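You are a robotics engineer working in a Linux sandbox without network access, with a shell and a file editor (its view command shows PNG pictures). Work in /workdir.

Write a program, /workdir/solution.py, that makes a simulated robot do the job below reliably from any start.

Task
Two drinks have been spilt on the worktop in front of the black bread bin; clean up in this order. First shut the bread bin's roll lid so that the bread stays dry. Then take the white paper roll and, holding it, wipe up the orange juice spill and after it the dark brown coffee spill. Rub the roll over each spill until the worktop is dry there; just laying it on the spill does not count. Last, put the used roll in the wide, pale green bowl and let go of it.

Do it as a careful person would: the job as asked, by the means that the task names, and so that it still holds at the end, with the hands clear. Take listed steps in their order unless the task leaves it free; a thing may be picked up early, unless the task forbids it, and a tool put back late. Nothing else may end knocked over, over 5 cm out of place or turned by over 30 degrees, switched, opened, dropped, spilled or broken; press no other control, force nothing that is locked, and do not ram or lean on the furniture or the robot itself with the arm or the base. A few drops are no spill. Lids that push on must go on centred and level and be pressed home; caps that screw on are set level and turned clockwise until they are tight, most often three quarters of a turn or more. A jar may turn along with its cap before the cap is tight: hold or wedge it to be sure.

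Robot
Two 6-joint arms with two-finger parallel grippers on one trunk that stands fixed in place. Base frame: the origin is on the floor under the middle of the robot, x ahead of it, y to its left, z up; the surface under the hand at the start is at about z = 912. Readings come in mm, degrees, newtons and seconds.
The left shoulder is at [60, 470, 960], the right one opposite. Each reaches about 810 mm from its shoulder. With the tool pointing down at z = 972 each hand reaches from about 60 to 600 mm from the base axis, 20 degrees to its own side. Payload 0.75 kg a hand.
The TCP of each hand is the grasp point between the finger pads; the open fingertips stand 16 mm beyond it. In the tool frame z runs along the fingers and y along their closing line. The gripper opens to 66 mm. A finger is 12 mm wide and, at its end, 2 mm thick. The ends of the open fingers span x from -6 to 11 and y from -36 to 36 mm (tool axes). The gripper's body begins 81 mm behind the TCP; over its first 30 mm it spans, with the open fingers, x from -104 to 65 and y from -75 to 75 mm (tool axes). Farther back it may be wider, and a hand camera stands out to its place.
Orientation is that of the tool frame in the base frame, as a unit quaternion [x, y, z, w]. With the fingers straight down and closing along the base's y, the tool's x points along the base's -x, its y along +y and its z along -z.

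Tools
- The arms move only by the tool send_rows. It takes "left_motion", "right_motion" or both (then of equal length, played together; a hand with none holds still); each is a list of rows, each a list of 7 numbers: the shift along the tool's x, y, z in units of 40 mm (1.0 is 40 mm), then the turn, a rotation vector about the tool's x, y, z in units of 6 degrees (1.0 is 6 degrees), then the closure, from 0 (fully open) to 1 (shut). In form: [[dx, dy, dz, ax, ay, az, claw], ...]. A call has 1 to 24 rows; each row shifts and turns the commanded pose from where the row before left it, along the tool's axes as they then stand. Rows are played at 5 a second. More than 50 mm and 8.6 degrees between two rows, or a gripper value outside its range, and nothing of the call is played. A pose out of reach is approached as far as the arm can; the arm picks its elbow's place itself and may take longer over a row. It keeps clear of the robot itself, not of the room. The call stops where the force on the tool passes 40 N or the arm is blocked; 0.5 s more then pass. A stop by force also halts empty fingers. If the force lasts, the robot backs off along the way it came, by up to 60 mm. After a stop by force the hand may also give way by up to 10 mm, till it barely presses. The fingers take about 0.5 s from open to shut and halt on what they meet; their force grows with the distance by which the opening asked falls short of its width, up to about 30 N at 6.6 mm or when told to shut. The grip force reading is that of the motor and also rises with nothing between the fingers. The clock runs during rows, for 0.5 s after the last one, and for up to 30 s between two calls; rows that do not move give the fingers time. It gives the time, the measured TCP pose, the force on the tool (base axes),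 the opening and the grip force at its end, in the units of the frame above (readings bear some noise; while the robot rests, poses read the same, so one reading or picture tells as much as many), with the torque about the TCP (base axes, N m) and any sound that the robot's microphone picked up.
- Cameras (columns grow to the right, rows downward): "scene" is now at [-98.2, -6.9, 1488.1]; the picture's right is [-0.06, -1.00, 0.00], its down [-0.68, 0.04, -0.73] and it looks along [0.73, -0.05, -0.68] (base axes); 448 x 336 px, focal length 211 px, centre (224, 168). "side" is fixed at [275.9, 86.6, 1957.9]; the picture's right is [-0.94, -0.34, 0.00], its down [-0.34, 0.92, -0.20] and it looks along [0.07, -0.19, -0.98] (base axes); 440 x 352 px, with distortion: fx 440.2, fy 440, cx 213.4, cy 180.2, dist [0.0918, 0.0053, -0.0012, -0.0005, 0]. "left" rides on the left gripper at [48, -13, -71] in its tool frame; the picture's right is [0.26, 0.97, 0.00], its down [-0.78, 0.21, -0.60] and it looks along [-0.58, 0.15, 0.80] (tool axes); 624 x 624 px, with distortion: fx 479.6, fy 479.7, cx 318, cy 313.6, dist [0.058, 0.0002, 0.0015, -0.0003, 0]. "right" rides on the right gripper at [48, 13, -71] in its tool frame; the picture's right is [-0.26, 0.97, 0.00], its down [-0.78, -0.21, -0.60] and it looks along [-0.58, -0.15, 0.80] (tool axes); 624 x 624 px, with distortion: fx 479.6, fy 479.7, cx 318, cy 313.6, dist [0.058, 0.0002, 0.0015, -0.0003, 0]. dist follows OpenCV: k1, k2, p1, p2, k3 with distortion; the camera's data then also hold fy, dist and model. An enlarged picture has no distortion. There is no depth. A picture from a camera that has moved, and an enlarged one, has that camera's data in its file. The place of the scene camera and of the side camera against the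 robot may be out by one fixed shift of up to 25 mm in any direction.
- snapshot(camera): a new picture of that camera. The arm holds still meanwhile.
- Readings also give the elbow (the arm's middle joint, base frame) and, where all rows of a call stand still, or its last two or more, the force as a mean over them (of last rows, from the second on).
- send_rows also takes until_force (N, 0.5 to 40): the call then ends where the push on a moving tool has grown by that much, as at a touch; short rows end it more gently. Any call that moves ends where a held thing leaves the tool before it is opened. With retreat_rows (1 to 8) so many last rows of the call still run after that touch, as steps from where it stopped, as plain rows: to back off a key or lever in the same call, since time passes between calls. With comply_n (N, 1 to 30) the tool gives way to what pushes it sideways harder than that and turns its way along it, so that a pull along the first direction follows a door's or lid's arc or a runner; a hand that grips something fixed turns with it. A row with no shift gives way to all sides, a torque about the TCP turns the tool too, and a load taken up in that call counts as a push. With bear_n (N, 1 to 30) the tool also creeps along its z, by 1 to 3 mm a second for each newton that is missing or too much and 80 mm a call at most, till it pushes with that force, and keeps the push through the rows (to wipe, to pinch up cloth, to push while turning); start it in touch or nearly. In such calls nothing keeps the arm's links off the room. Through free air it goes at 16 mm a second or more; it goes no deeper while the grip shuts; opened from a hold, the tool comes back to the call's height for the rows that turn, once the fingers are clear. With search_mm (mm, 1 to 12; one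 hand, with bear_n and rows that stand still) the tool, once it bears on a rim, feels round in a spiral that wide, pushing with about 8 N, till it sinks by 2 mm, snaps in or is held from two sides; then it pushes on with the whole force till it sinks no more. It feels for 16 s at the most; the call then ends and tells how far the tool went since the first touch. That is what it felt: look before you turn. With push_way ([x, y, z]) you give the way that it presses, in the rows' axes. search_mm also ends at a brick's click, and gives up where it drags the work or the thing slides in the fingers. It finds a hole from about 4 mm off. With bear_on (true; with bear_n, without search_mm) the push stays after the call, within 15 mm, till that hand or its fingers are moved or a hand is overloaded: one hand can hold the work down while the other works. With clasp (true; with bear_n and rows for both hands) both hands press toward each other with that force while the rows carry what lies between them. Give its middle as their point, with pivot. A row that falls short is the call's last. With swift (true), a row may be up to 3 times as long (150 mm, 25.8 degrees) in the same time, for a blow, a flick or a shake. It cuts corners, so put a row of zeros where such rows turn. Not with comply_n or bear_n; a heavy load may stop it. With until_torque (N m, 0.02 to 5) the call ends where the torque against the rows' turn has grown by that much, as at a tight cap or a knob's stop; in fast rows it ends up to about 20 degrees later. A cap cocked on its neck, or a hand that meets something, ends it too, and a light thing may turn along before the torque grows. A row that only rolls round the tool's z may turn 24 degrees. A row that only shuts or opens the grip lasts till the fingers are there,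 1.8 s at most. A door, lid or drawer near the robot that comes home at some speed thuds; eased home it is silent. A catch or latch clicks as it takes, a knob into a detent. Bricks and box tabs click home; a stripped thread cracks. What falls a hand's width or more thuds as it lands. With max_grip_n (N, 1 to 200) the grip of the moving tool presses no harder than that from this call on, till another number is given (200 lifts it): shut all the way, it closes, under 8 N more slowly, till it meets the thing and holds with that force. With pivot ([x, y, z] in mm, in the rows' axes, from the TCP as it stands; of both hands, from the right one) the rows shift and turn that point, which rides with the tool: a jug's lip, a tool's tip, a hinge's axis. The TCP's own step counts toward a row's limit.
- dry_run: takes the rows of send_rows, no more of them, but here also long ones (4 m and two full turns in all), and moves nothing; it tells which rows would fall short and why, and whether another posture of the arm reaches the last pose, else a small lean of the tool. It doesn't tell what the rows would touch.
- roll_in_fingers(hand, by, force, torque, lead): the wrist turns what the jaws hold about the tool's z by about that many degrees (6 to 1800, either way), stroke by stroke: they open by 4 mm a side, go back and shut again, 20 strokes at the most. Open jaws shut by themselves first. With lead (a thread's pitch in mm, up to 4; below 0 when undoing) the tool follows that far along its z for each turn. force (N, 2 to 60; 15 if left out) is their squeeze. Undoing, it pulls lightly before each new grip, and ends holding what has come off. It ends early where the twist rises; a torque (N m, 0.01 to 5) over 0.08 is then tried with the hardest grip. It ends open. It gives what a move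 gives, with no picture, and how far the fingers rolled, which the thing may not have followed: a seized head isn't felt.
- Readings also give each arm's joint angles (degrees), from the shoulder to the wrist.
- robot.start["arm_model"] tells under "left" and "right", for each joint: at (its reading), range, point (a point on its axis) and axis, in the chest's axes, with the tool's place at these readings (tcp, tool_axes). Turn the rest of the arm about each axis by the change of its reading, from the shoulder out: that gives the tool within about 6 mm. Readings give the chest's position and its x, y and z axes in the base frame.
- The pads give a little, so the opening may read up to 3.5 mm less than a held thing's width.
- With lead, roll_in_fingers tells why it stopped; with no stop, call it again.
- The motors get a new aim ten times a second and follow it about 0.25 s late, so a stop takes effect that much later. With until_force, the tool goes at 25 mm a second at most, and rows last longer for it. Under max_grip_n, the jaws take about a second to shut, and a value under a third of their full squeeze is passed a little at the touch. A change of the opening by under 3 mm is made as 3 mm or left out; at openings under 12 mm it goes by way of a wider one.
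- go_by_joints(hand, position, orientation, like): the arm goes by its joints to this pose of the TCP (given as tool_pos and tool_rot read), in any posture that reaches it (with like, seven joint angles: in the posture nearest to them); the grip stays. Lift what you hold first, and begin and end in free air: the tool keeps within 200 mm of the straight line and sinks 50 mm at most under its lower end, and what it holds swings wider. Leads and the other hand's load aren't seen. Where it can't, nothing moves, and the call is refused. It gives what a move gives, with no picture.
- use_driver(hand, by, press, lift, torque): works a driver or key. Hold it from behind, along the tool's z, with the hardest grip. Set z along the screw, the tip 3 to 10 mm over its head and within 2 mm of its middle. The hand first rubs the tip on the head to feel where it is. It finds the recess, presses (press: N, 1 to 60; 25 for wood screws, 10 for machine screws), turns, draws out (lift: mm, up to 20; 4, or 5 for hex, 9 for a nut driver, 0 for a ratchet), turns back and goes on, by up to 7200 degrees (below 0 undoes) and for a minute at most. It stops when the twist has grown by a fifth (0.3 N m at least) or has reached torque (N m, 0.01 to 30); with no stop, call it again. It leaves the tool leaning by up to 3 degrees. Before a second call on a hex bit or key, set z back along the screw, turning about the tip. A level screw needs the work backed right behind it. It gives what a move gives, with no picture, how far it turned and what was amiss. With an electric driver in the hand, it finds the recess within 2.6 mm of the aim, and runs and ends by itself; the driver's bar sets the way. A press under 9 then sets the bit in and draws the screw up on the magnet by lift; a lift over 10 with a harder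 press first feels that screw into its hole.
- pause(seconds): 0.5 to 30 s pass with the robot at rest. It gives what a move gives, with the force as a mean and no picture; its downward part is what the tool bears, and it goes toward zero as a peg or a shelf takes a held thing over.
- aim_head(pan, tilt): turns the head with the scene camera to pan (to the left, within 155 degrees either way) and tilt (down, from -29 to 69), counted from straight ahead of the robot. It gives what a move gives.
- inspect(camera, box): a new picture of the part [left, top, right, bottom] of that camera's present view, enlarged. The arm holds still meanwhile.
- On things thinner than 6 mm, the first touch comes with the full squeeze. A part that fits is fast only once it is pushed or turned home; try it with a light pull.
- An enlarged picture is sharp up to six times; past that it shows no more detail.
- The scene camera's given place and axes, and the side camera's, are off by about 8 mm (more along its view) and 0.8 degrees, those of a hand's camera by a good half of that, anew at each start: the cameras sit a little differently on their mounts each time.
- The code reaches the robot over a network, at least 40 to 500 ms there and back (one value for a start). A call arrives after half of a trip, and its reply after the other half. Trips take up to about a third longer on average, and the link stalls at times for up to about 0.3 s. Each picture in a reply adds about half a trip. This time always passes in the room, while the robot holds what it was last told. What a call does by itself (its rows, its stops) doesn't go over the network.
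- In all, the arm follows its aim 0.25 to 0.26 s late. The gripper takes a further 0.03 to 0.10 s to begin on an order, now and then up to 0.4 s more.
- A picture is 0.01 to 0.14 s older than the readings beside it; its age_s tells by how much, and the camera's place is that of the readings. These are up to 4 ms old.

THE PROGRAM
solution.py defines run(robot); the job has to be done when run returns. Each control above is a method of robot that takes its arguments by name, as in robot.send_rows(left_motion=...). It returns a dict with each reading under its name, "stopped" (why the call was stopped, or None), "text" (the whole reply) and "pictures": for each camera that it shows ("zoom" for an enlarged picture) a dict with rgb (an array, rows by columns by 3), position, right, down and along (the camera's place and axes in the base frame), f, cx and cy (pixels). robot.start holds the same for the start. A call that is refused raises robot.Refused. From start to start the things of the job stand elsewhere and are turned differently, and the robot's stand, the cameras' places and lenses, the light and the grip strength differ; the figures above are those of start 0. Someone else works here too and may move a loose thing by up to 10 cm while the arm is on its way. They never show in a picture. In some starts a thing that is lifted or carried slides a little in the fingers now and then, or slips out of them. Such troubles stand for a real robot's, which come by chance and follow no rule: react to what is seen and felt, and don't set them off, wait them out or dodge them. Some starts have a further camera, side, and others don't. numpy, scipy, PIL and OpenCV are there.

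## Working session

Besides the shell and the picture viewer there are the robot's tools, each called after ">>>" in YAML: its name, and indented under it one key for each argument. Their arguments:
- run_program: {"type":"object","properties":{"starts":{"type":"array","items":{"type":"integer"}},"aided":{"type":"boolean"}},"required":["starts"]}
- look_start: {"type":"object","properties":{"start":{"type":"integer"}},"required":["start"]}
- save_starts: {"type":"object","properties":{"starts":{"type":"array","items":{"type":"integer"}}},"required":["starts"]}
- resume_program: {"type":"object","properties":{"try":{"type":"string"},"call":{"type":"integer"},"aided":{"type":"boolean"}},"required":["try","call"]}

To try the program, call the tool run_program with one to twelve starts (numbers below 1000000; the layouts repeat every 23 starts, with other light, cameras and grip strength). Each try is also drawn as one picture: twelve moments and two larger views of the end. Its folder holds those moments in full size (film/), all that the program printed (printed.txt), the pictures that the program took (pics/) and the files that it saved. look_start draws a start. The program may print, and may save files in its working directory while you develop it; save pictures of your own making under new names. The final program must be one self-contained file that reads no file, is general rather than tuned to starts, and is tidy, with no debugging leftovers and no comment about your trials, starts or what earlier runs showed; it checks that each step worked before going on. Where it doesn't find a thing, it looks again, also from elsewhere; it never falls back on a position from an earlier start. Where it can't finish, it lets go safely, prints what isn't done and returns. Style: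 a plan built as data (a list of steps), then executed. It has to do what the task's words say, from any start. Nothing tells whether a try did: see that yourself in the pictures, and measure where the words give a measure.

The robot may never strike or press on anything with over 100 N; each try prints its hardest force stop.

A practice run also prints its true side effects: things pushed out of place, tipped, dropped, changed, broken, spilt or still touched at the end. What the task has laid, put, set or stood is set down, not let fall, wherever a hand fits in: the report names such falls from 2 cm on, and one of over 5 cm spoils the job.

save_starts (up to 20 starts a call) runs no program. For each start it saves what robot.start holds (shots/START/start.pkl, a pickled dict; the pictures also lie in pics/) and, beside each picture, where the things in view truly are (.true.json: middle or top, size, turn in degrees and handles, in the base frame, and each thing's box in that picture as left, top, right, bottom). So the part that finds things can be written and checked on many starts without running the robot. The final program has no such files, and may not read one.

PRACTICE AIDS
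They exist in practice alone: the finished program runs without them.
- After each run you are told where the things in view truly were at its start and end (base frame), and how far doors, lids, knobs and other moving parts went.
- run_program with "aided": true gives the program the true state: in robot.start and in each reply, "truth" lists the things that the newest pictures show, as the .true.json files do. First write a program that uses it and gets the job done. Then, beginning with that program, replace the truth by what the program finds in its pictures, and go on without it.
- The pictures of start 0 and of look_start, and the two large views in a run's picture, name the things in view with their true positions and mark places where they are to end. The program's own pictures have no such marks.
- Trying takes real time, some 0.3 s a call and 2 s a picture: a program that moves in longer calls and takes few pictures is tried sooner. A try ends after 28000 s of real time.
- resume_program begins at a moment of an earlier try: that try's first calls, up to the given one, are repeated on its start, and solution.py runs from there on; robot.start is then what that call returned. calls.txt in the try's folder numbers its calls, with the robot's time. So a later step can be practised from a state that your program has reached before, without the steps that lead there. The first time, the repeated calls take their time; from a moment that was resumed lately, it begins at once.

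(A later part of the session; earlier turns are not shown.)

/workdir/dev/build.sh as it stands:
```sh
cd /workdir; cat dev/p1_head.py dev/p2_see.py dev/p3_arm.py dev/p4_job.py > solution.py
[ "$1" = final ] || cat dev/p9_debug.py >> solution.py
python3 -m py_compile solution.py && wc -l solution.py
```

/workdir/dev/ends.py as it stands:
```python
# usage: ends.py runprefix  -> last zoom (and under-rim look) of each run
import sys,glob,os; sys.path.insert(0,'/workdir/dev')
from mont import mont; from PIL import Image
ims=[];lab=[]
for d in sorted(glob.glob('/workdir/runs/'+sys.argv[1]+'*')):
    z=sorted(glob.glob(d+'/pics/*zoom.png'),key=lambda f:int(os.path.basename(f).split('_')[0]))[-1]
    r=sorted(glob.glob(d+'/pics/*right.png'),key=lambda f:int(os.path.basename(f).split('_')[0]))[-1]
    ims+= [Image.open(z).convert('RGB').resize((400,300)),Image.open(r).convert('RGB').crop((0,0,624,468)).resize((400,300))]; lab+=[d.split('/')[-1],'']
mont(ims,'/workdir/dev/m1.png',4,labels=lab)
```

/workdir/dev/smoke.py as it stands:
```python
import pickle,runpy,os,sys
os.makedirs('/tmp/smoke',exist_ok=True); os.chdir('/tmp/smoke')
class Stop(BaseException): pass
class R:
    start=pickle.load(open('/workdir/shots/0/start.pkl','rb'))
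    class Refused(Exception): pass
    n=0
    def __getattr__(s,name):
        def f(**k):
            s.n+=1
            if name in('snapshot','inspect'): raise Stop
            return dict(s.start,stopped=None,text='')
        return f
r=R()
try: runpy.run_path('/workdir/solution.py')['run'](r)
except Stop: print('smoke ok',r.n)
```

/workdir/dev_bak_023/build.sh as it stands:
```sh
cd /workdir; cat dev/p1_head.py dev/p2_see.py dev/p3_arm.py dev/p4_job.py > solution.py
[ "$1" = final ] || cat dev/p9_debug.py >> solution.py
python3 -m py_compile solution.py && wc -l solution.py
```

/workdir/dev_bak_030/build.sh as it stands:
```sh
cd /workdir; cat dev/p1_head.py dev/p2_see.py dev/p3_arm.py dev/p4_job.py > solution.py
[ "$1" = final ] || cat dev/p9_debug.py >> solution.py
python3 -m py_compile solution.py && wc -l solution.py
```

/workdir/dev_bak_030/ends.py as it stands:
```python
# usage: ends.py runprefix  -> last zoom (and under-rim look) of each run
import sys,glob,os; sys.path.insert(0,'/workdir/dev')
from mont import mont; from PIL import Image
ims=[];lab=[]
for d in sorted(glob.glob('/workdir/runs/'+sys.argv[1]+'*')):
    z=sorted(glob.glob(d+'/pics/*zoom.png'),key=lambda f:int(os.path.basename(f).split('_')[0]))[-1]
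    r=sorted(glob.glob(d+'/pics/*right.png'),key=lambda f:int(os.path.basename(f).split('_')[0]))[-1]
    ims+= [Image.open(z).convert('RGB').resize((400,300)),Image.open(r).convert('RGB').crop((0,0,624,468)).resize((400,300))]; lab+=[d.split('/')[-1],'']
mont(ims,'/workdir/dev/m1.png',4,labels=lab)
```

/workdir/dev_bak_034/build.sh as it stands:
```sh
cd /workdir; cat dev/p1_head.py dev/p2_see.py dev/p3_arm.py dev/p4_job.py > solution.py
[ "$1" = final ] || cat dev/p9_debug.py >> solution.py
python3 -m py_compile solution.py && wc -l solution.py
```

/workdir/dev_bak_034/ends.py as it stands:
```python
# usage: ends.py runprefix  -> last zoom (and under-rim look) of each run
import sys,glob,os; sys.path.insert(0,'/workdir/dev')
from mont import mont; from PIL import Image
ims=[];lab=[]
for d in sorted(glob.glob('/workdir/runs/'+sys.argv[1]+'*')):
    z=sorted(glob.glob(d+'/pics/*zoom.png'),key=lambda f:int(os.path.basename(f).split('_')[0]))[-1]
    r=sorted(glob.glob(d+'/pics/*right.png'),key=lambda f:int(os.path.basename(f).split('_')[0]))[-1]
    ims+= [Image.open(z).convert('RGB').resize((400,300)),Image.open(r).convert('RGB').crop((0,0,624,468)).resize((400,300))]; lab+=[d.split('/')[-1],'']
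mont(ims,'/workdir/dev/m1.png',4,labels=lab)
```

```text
truly, at the end (base frame, mm): bread bin roll middle [729.0, -170.0, 1037.0], turned to -0.0 degrees (shut 0.0, open 68.0); toilet roll middle [372.0, -151.0, 969.0], turned 15.0 degrees; pasta bowl4 top [376.0, -154.0, 919.0], turned 3.0 degrees; checked tea towel middle [418.0, 390.0, 982.0], its own corners [[427.0, 264.0, 931.0], [443.0, 476.0, 920.0], [399.0, 515.0, 969.0], [411.0, 284.0, 941.0]], 25% lying open; food tub middle [535.0, 463.0, 978.0], turned 0.0 degrees; food tub middle [535.0, 465.0, 961.0], turned 0.0 degrees; glass middle [588.0, 303.0, 978.0], turned 0.0 degrees; oven function knob middle [318.0, -550.0, 788.0], turned to 0.0 degrees (shut 0.0, open 270.0); pasta bowl middle [376.0, -154.0, 935.0], turned 3.0 degrees; dish rack middle [627.0, 395.0, 976.0], turned 0.0 degrees; mixing bowl middle [700.0, 467.0, 983.0], turned 0.0 degrees
truly, parts that move: bread bin roll turns from 0 (shut) to 68 (open) degrees: 48 at the start, -0 to 48 on the way, -0 at the end; washing machine power button slides from 0 (shut) to 2 (open) mm: -0 at the start, -0 to -0 on the way, -0 at the end; washing machine start button slides from 0 (shut) to 2 (open) mm: -0 at the start, -0 to -0 on the way, -0 at the end; washing machine program dial turns from 0 (shut) to 315 (open) degrees: -0 at the start, -0 to -0 on the way, -0 at the end; oven function knob turns from 0 (shut) to 270 (open) degrees: 0 at the start, 0 to 0 on the way, 0 at the end; oven temperature knob turns from 0 (shut) to 260 (open) degrees: 0 at the start, 0 to 0 on the way, 0 at the end; right wall socket switch turns from -7 (shut) to 7 (open) degrees: 7 at the start, 7 to 7 on the way, 7 at the end; left wall socket switch turns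 from -7 (shut) to 7 (open) degrees: 7 at the start, 7 to 7 on the way, 7 at the end
wipe up the juice: stopped: stopped in row 9 (right hand): the force on the tool passed its limit at 40 N (the readings are from after the stop); the commanded pose is now the measured one
wipe up the coffee: stopped: stopped in row 15 (right hand): the force on the tool passed its limit at 40 N (the readings are from after the stop); the commanded pose is now the measured one
Done.

start 142: the program ran to its end; ended at 519 s after 216 calls; force stops 1, the hardest at 40 N; side effects: none; picture: runs/038_start142/film.png
truly, at the start (base frame, mm): bread bin roll middle [772.0, -225.0, 1076.0], turned to 48.0 degrees (shut 0.0, open 68.0); toilet roll middle [394.0, -9.0, 962.0], turned 149.0 degrees; pasta bowl4 top [340.0, -220.0, 919.0], turned 0.0 degrees; checked tea towel middle [368.0, 340.0, 982.0], its own corners [[377.0, 214.0, 931.0], [393.0, 426.0, 920.0], [349.0, 465.0, 969.0], [361.0, 234.0, 941.0]], 25% lying open; pasta bowl middle [340.0, -220.0, 935.0], turned 0.0 degrees; food tub middle [485.0, 413.0, 978.0], turned 0.0 degrees; food tub middle [485.0, 415.0, 961.0], turned 0.0 degrees; glass middle [538.0, 253.0, 978.0], turned 0.0 degrees; dish rack middle [577.0, 345.0, 976.0], turned 0.0 degrees; dish brush middle [677.0, 595.0, 1030.0], turned 1.0 degrees; mixing bowl middle [650.0, 417.0, 983.0], turned 0.0 degrees; washing machine program dial middle [241.0, -116.0, 776.0], turned to -0.0 degrees (shut 0.0, open 315.0); washing machine power button middle [249.0, -339.0, 776.0], slid to -0.0 (shut 0.0, open 2.0); bottle brush middle [720.0, 553.0, 1032.0], turned 0.0 degrees; washing machine start button middle [249.0, -394.0,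 776.0], slid to -0.0 (shut 0.0, open 2.0)
truly, at the end (base frame, mm): bread bin roll middle [679.0, -220.0, 1037.0], turned to -0.0 degrees (shut 0.0, open 68.0); toilet roll middle [326.0, -204.0, 969.0], turned 107.0 degrees; pasta bowl4 top [331.0, -206.0, 919.0], turned 1.0 degrees; checked tea towel middle [368.0, 340.0, 982.0], its own corners [[377.0, 214.0, 931.0], [393.0, 426.0, 920.0], [349.0, 465.0, 969.0], [361.0, 234.0, 941.0]], 25% lying open; food tub middle [485.0, 413.0, 978.0], turned 0.0 degrees; food tub middle [485.0, 415.0, 961.0], turned 0.0 degrees; pasta bowl middle [331.0, -206.0, 935.0], turned 1.0 degrees; glass middle [538.0, 253.0, 978.0], turned 0.0 degrees; dish rack middle [577.0, 345.0, 976.0], turned 0.0 degrees; dish brush middle [677.0, 595.0, 1030.0], turned 1.0 degrees; mixing bowl middle [650.0, 417.0, 983.0], turned 0.0 degrees; oven function knob middle [268.0, -600.0, 788.0], turned to 0.0 degrees (shut 0.0, open 270.0); large frying pan middle [592.0, -580.0, 954.0], turned 154.0 degrees; bottle brush middle [720.0, 553.0, 1032.0], turned 0.0 degrees
truly, parts that move: bread bin roll turns from 0 (shut) to 68 (open) degrees: 48 at the start, -0 to 48 on the way, -0 at the end; washing machine program dial turns from 0 (shut) to 315 (open) degrees: -0 at the start, -0 to -0 on the way, -0 at the end; washing machine power button slides from 0 (shut) to 2 (open) mm: -0 at the start, -0 to -0 on the way, -0 at the end; washing machine start button slides from 0 (shut) to 2 (open) mm: -0 at the start, -0 to -0 on the way, -0 at the end; oven function knob turns from 0 (shut) to 270 (open) degrees: 0 at the start, 0 to 0 on the way, 0 at the end; oven temperature knob turns from 0 (shut) to 260 (open) degrees: 0 at the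 start, 0 to 0 on the way, 0 at the end; left wall socket switch turns from -7 (shut) to 7 (open) degrees: 7 at the start, 7 to 7 on the way, 7 at the end; right wall socket switch turns from -7 (shut) to 7 (open) degrees: 7 at the start, 7 to 7 on the way, 7 at the end
wipe up the juice: the roll had turned in the fingers
wipe up the coffee: the roll had turned in the fingers
wipe up the coffee: stopped: stopped in row 8 (right hand): the force on the tool passed its limit at 40 N (the readings are from after the stop); the commanded pose is now the measured one
Done.

start 143: the program ran to its end; ended at 517 s after 210 calls; force stops 0; side effects: none; picture: runs/038_start143/film.png
truly, at the start (base frame, mm): bread bin roll middle [772.0, -175.0, 1076.0], turned to 48.0 degrees (shut 0.0, open 68.0); toilet roll middle [324.0, -1.0, 962.0], turned 87.0 degrees; pasta bowl4 top [340.0, -170.0, 919.0], turned 0.0 degrees; checked tea towel middle [368.0, 390.0, 982.0], its own corners [[377.0, 264.0, 931.0], [393.0, 476.0, 920.0], [349.0, 515.0, 969.0], [361.0, 284.0, 941.0]], 25% lying open; pasta bowl middle [340.0, -170.0, 935.0], turned 0.0 degrees; food tub middle [485.0, 463.0, 978.0], turned 0.0 degrees; food tub middle [485.0, 465.0, 961.0], turned 0.0 degrees; glass middle [538.0, 303.0, 978.0], turned 0.0 degrees; dish rack middle [577.0, 395.0, 976.0], turned 0.0 degrees; mixing bowl middle [650.0, 467.0, 983.0], turned 0.0 degrees; washing machine power button middle [249.0, -289.0, 776.0], slid to -0.0 (shut 0.0, open 2.0); dish brush middle [677.0, 645.0, 1030.0], turned 1.0 degrees; washing machine start button middle [249.0, -344.0, 776.0], slid to -0.0 (shut 0.0, open 2.0); bowl middle [650.0, 322.0, 964.0], turned 0.0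 degrees; washing machine program dial middle [241.0, -66.0, 776.0], turned to -0.0 degrees (shut 0.0, open 315.0)
truly, at the end (base frame, mm): bread bin roll middle [676.0, -172.0, 1037.0], turned to -0.0 degrees (shut 0.0, open 68.0); toilet roll middle [322.0, -153.0, 969.0], turned 49.0 degrees; pasta bowl4 top [326.0, -154.0, 919.0], turned 2.0 degrees; checked tea towel middle [368.0, 390.0, 982.0], its own corners [[377.0, 264.0, 931.0], [393.0, 476.0, 920.0], [349.0, 515.0, 969.0], [361.0, 284.0, 941.0]], 25% lying open; food tub middle [485.0, 463.0, 978.0], turned 0.0 degrees; food tub middle [485.0, 465.0, 961.0], turned 0.0 degrees; glass middle [538.0, 303.0, 978.0], turned 0.0 degrees; dish rack middle [577.0, 395.0, 976.0], turned 0.0 degrees; mixing bowl middle [650.0, 467.0, 983.0], turned 0.0 degrees; oven function knob middle [268.0, -550.0, 788.0], turned to 0.0 degrees (shut 0.0, open 270.0); pasta bowl middle [326.0, -154.0, 935.0], turned 2.0 degrees; large frying pan middle [592.0, -530.0, 954.0], turned 154.0 degrees; dish brush middle [677.0, 645.0, 1030.0], turned 1.0 degrees; bowl middle [650.0, 322.0, 964.0], turned 0.0 degrees
truly, parts that move: bread bin roll turns from 0 (shut) to 68 (open) degrees: 48 at the start, -0 to 48 on the way, -0 at the end; washing machine power button slides from 0 (shut) to 2 (open) mm: -0 at the start, -0 to -0 on the way, -0 at the end; washing machine start button slides from 0 (shut) to 2 (open) mm: -0 at the start, -0 to -0 on the way, -0 at the end; washing machine program dial turns from 0 (shut) to 315 (open) degrees: -0 at the start, -0 to -0 on the way, -0 at the end; oven function knob turns from 0 (shut) to 270 (open) degrees: 0 at the start, 0 to 0 on the way, 0 at the end; oven temperature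 knob turns from 0 (shut) to 260 (open) degrees: 0 at the start, 0 to 0 on the way, 0 at the end; left wall socket switch turns from -7 (shut) to 7 (open) degrees: 7 at the start, 7 to 7 on the way, 7 at the end; right wall socket switch turns from -7 (shut) to 7 (open) degrees: 7 at the start, 7 to 7 on the way, 7 at the end
wipe up the juice: the roll had turned in the fingers
Done.

start 144: the program ran to its end; ended at 454 s after 180 calls; force stops 0; side effects: none; picture: runs/038_start144/film.png
truly, at the start (base frame, mm): bread bin roll middle [772.0, -175.0, 1076.0], turned to 48.0 degrees (shut 0.0, open 68.0); toilet roll middle [353.0, 33.0, 962.0], turned 31.0 degrees; pasta bowl4 top [340.0, -170.0, 919.0], turned 0.0 degrees; checked tea towel middle [368.0, 390.0, 982.0], its own corners [[377.0, 264.0, 931.0], [393.0, 476.0, 920.0], [349.0, 515.0, 969.0], [361.0, 284.0, 941.0]], 25% lying open; pasta bowl middle [340.0, -170.0, 935.0], turned 0.0 degrees; food tub middle [485.0, 463.0, 978.0], turned 0.0 degrees; food tub middle [485.0, 465.0, 961.0], turned 0.0 degrees; glass middle [538.0, 303.0, 978.0], turned 0.0 degrees; dish rack middle [577.0, 395.0, 976.0], turned 0.0 degrees; mixing bowl middle [650.0, 467.0, 983.0], turned 0.0 degrees; washing machine power button middle [249.0, -289.0, 776.0], slid to -0.0 (shut 0.0, open 2.0); dish brush middle [677.0, 645.0, 1030.0], turned 1.0 degrees; washing machine start button middle [249.0, -344.0, 776.0], slid to -0.0 (shut 0.0, open 2.0); bowl middle [650.0, 322.0, 964.0], turned 0.0 degrees; washing machine program dial middle [241.0, -66.0, 776.0], turned to -0.0 degrees (shut 0.0, open 315.0)
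truly, at the end (base frame, mm): bread bin roll middle [677.0, -171.0, 1037.0], turned to -0.0 degrees (shut 0.0, open 68.0); toilet roll middle [325.0, -157.0, 969.0], turned 4.0 degrees; pasta bowl4 top [330.0, -157.0, 919.0], turned 1.0 degrees; checked tea towel middle [368.0, 390.0, 982.0], its own corners [[377.0, 264.0, 931.0], [393.0, 476.0, 920.0], [349.0, 515.0, 969.0], [361.0, 284.0, 941.0]], 25% lying open; food tub middle [485.0, 463.0, 978.0], turned 0.0 degrees; food tub middle [485.0, 465.0, 961.0], turned 0.0 degrees; glass middle [538.0, 303.0, 978.0], turned 0.0 degrees; dish rack middle [577.0, 395.0, 976.0], turned 0.0 degrees; mixing bowl middle [650.0, 467.0, 983.0], turned 0.0 degrees; pasta bowl middle [330.0, -157.0, 935.0], turned 1.0 degrees; oven function knob middle [268.0, -550.0, 788.0], turned to 0.0 degrees (shut 0.0, open 270.0); large frying pan middle [592.0, -530.0, 954.0], turned 154.0 degrees; dish brush middle [677.0, 645.0, 1030.0], turned 1.0 degrees; bowl middle [650.0, 322.0, 964.0], turned 0.0 degrees
truly, parts that move: bread bin roll turns from 0 (shut) to 68 (open) degrees: 48 at the start, -0 to 48 on the way, -0 at the end; washing machine power button slides from 0 (shut) to 2 (open) mm: -0 at the start, -0 to -0 on the way, -0 at the end; washing machine start button slides from 0 (shut) to 2 (open) mm: -0 at the start, -0 to -0 on the way, -0 at the end; washing machine program dial turns from 0 (shut) to 315 (open) degrees: -0 at the start, -0 to -0 on the way, -0 at the end; oven function knob turns from 0 (shut) to 270 (open) degrees: 0 at the start, 0 to 0 on the way, 0 at the end; oven temperature knob turns from 0 (shut) to 260 (open) degrees: 0 at the start, 0 to 0 on the way, 0 at the end; left wall socket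 switch turns from -7 (shut) to 7 (open) degrees: 7 at the start, 7 to 7 on the way, 7 at the end; washing machine soap drawer slides from 0 (shut) to 200 (open) mm: 0 at the start, 0 to 0 on the way, 0 at the end
Done.

start 145: the program ran to its end; ended at 550 s after 222 calls; force stops 0; side effects: none; picture: runs/038_start145/film.png
truly, at the start (base frame, mm): bread bin roll middle [772.0, -225.0, 1076.0], turned to 48.0 degrees (shut 0.0, open 68.0); toilet roll middle [428.0, 3.0, 964.0], turned 87.0 degrees; pasta bowl4 top [340.0, -220.0, 919.0], turned 0.0 degrees; checked tea towel middle [368.0, 340.0, 982.0], its own corners [[377.0, 214.0, 931.0], [393.0, 426.0, 920.0], [349.0, 465.0, 969.0], [361.0, 234.0, 941.0]], 25% lying open; pasta bowl middle [340.0, -220.0, 935.0], turned 0.0 degrees; food tub middle [485.0, 413.0, 978.0], turned 0.0 degrees; food tub middle [485.0, 415.0, 961.0], turned 0.0 degrees; glass middle [538.0, 253.0, 978.0], turned 0.0 degrees; dish rack middle [577.0, 345.0, 976.0], turned 0.0 degrees; dish brush middle [677.0, 595.0, 1030.0], turned 1.0 degrees; mixing bowl middle [650.0, 417.0, 983.0], turned 0.0 degrees; washing machine start button middle [249.0, -394.0, 776.0], slid to -0.0 (shut 0.0, open 2.0); bottle brush middle [720.0, 553.0, 1032.0], turned 0.0 degrees
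truly, at the end (base frame, mm): bread bin roll middle [673.0, -224.0, 1037.0], turned to -0.0 degrees (shut 0.0, open 68.0); toilet roll middle [324.0, -202.0, 969.0], turned 81.0 degrees; pasta bowl4 top [328.0, -205.0, 919.0], turned 0.0 degrees; checked tea towel middle [368.0, 340.0, 982.0], its own corners [[377.0, 214.0, 931.0], [393.0, 426.0, 920.0], [349.0, 465.0, 969.0], [361.0, 234.0, 941.0]], 25% lying open; food tub middle [485.0, 413.0, 978.0], turned 0.0 degrees; food tub middle [485.0, 415.0, 961.0], turned 0.0 degrees; pasta bowl middle [328.0, -205.0, 935.0], turned 0.0 degrees; glass middle [538.0, 253.0, 978.0], turned 0.0 degrees; dish rack middle [577.0, 345.0, 976.0], turned 0.0 degrees; dish brush middle [677.0, 595.0, 1030.0], turned 1.0 degrees; mixing bowl middle [650.0, 417.0, 983.0], turned 0.0 degrees; oven function knob middle [268.0, -600.0, 788.0], turned to 0.0 degrees (shut 0.0, open 270.0); large frying pan middle [592.0, -580.0, 954.0], turned 154.0 degrees; bottle brush middle [720.0, 553.0, 1032.0], turned 0.0 degrees
truly, parts that move: bread bin roll turns from 0 (shut) to 68 (open) degrees: 48 at the start, -0 to 48 on the way, -0 at the end; washing machine start button slides from 0 (shut) to 2 (open) mm: -0 at the start, -0 to -0 on the way, -0 at the end; oven function knob turns from 0 (shut) to 270 (open) degrees: 0 at the start, 0 to 0 on the way, 0 at the end; washing machine power button slides from 0 (shut) to 2 (open) mm: -0 at the start, -0 to -0 on the way, -0 at the end; oven temperature knob turns from 0 (shut) to 260 (open) degrees: 0 at the start, 0 to 0 on the way, 0 at the end; left wall socket switch turns from -7 (shut) to 7 (open) degrees: 7 at the start, 7 to 7 on the way, 7 at the end; right wall socket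 switch turns from -7 (shut) to 7 (open) degrees: 7 at the start, 7 to 7 on the way, 7 at the end; washing machine soap drawer slides from 0 (shut) to 200 (open) mm: 0 at the start, 0 to 0 on the way, 0 at the end
wipe up the coffee: the roll had turned in the fingers
wipe up the coffee: the roll had turned in the fingers
Done.
```

```bash
cd /workdir; python3 dev/sm.py 038 | cut -c1-520; python3 dev/ends.py 038
```

```text
038_start128 [13]shut_lid [29]grasp r36 c c c c gap29.8 t0 [45]carry 15448/0 R 424/0 424/0 e 424/0 R c12380/0 c12380/0 c12876/0 R c216/0 e B c68/0 e B c28/0 e [129]put_in_bowl [147]let_go [158]shut_lid !!159 Done.!! maxtilt 0
038_start129 [13]shut_lid [27]grasp r36 c c c gap29.8 t0 [38]carry 15300/0 R 472/0 472/0 e 472/0 R c12312/0 c12312/0 c12812/0 R c276/0 e B c96/0 e B c56/0 e [123]put_in_bowl [143]let_go [153]shut_lid !!154 Done.!! maxtilt 0
038_start134 [13]shut_lid [27]grasp r36 c c c c gap29.4 t0 [42]carry 16268/0 R 752/0 752/0 e 752/0 R c12260/0 c12260/0 c13156/0 R c208/0 e B c104/0 e B !!123 wipe up the coffee: stopped: stopped in row 13 !! c104/0 e [126]put_in_bowl [142]let_go [154]shut_lid !!155 Done.!! maxtilt 0
038_start137 [13]shut_lid [27]grasp r34 c c c gap27.4 t0 [48]carry 15216/0 R 472/0 472/0 e 472/0 R c11184/0 c11184/0 c11712/0 R c372/0 e c372/0 R B c308/0 e B c192/0 e B c124/0 e B !!160 wipe up the coffee: stopped: stopped in row 14 !! c124/0 e [163]put_in_bowl [179]let_go [189]shut_lid !!190 Done.!! maxtilt 0
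038_start138 [13]shut_lid [27]grasp r34 c c c gap29.4 t0 [41]carry !!46 wipe up the juice: the roll slipped out!! [54]grasp r30 c c c gap30.7 t0 [69]carry 15172/0 R 524/0 524/0 e 524/0 R c12496/0 c12496/0 c12844/0 R c432/0 e B c256/0 e B c264/0 e B [160]let_go !!168 wipe up the coffee: the roll had turned in the fingers!! [174]grasp r30 c c c gap30.7 t0 c304/0 e R B c84/0 e R B c76/0 e [217]put_in_bowl [235]let_go [245]shut_lid !!256 Done.!! maxtilt 0
038_start139 [13]shut_lid [27]grasp r36 c c c gap29.9 t0 [41]carry 16184/0 R 760/0 760/0 e 760/0 R c12544/0 c12544/0 c13228/0 R c336/0 e B c168/0 e B c144/0 e B c52/0 e [139]put_in_bowl [157]let_go [168]shut_lid !!169 Done.!! maxtilt 0
038_start140 [13]shut_lid [28]grasp r36 c c c gap29.5 t0 [44]carry 15620/0 R 488/0 488/0 e 488/0 R c11116/0 c11116/0 c11820/0 R c88/0 e c24/0 B c24/0 e [135]put_in_bowl [155]let_go [166]shut_lid !!176 Done.!! maxtilt 0
038_start141 [13]shut_lid [27]grasp r36 c c c gap30.8 t0 [37]carry 15800/0 R !!50 wipe up the juice: stopped: stopped in row 9 !! 13900/0 R 576/0 576/0 e 576/0 R c12428/0 c12428/0 c12924/0 R c320/0 e B c96/0 e B c92/0 e B c100/0 e B !!140 wipe up the coffee: stopped: stopped in row 15 !! c100/0 e [143]put_in_bowl [159]let_go [171]shut_lid !!172 Done.!! maxtilt 0
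038_start142 [13]shut_lid [27]grasp r26 c c c gap30.0 t0 [37]carry 15552/0 R [64]let_go !!72 wipe up the juice: the roll had turned in the fingers!! [78]grasp r24 c c c gap29.6 t0 460/0 e 460/0 R c12844/0 c12844/0 c13184/0 R [125]let_go !!133 wipe up the coffee: the roll had turned in the fingers!! [139]grasp r24 c c c gap29.6 t0 c296/0 e B c212/0 e B c136/0 e B c96/0 e B !!181 wipe up the coffee: stopped: stopped in row 8 !! c96/0 e [184]put_in_bowl [200]let_go [210]shut_lid !!211 Done.!! maxtilt 0
038_start143 [13]shut_lid [27]grasp r32 c c c gap29.6 t0 [36]carry [48]let_go !!56 wipe up the juice: the roll had turned in the fingers!! [62]grasp r28 c c c gap30.4 t0 15276/0 R 576/0 576/0 e 576/0 R c12420/0 c12420/0 c12904/0 R c444/0 e B c272/0 e B c236/0 e B c224/0 e B c212/0 e B c108/0 e [176]put_in_bowl [194]let_go [204]shut_lid !!205 Done.!! maxtilt 0
038_start144 [13]shut_lid [27]grasp r32 c c c gap30.8 t0 [42]carry 14980/0 R 364/0 364/0 e 364/0 R c12624/0 c12624/0 c13108/0 R c204/0 e B c136/0 e B c64/0 e B c0/0 [137]put_in_bowl [155]let_go [165]shut_lid !!175 Done.!! maxtilt 0
038_start145 [13]shut_lid [27]grasp r26 c c c gap30.7 t0 [37]carry 15032/0 R 524/0 524/0 e 524/0 R c12544/0 c12544/0 c13048/0 R [103]let_go !!111 wipe up the coffee: the roll had turned in the fingers!! [117]grasp r24 c c c gap30.5 t0 c348/0 e B c60/0 e B [146]let_go !!152 wipe up the coffee: the roll had turned in the fingers!! [158]grasp r24 c c c gap30.2 t0 c68/0 e B c0/0 [179]put_in_bowl [197]let_go [207]shut_lid !!217 Done.!! maxtilt 0
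```

View /workdir/dev/m1.png

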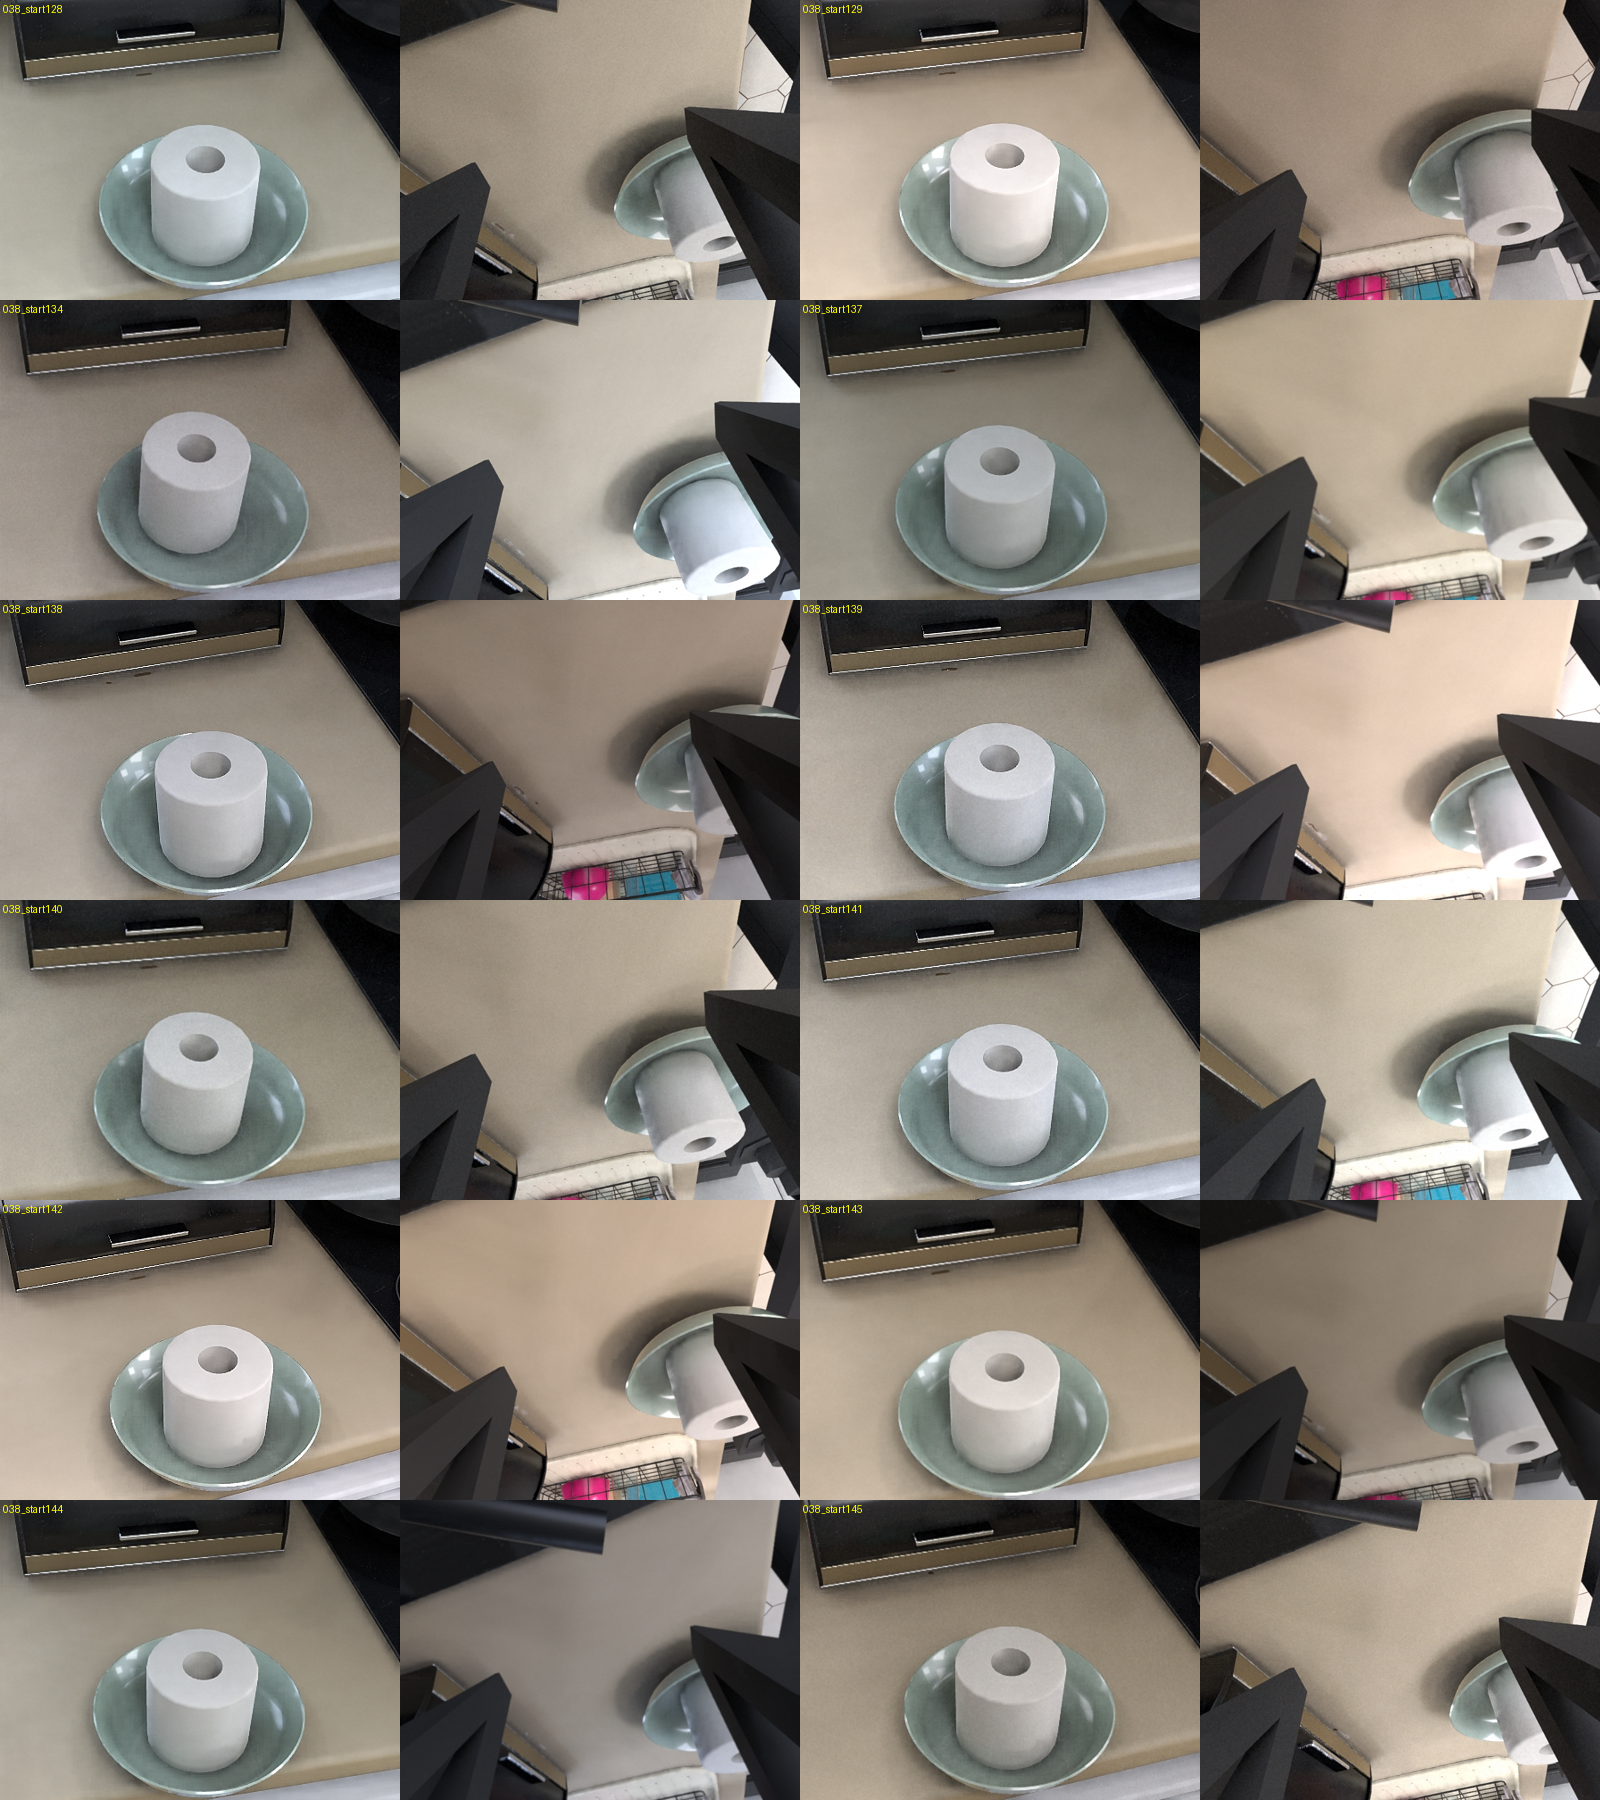

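```bash
cd /workdir && cp -r dev dev_bak_038 && bash dev/build.sh final && python3 dev/smoke.py && wc -l solution.py && grep -n "open(\|imwrite\|pickle\|truth" solution.py | head
```

```text
1184 solution.py
smoke ok 4
1184 solution.py
```

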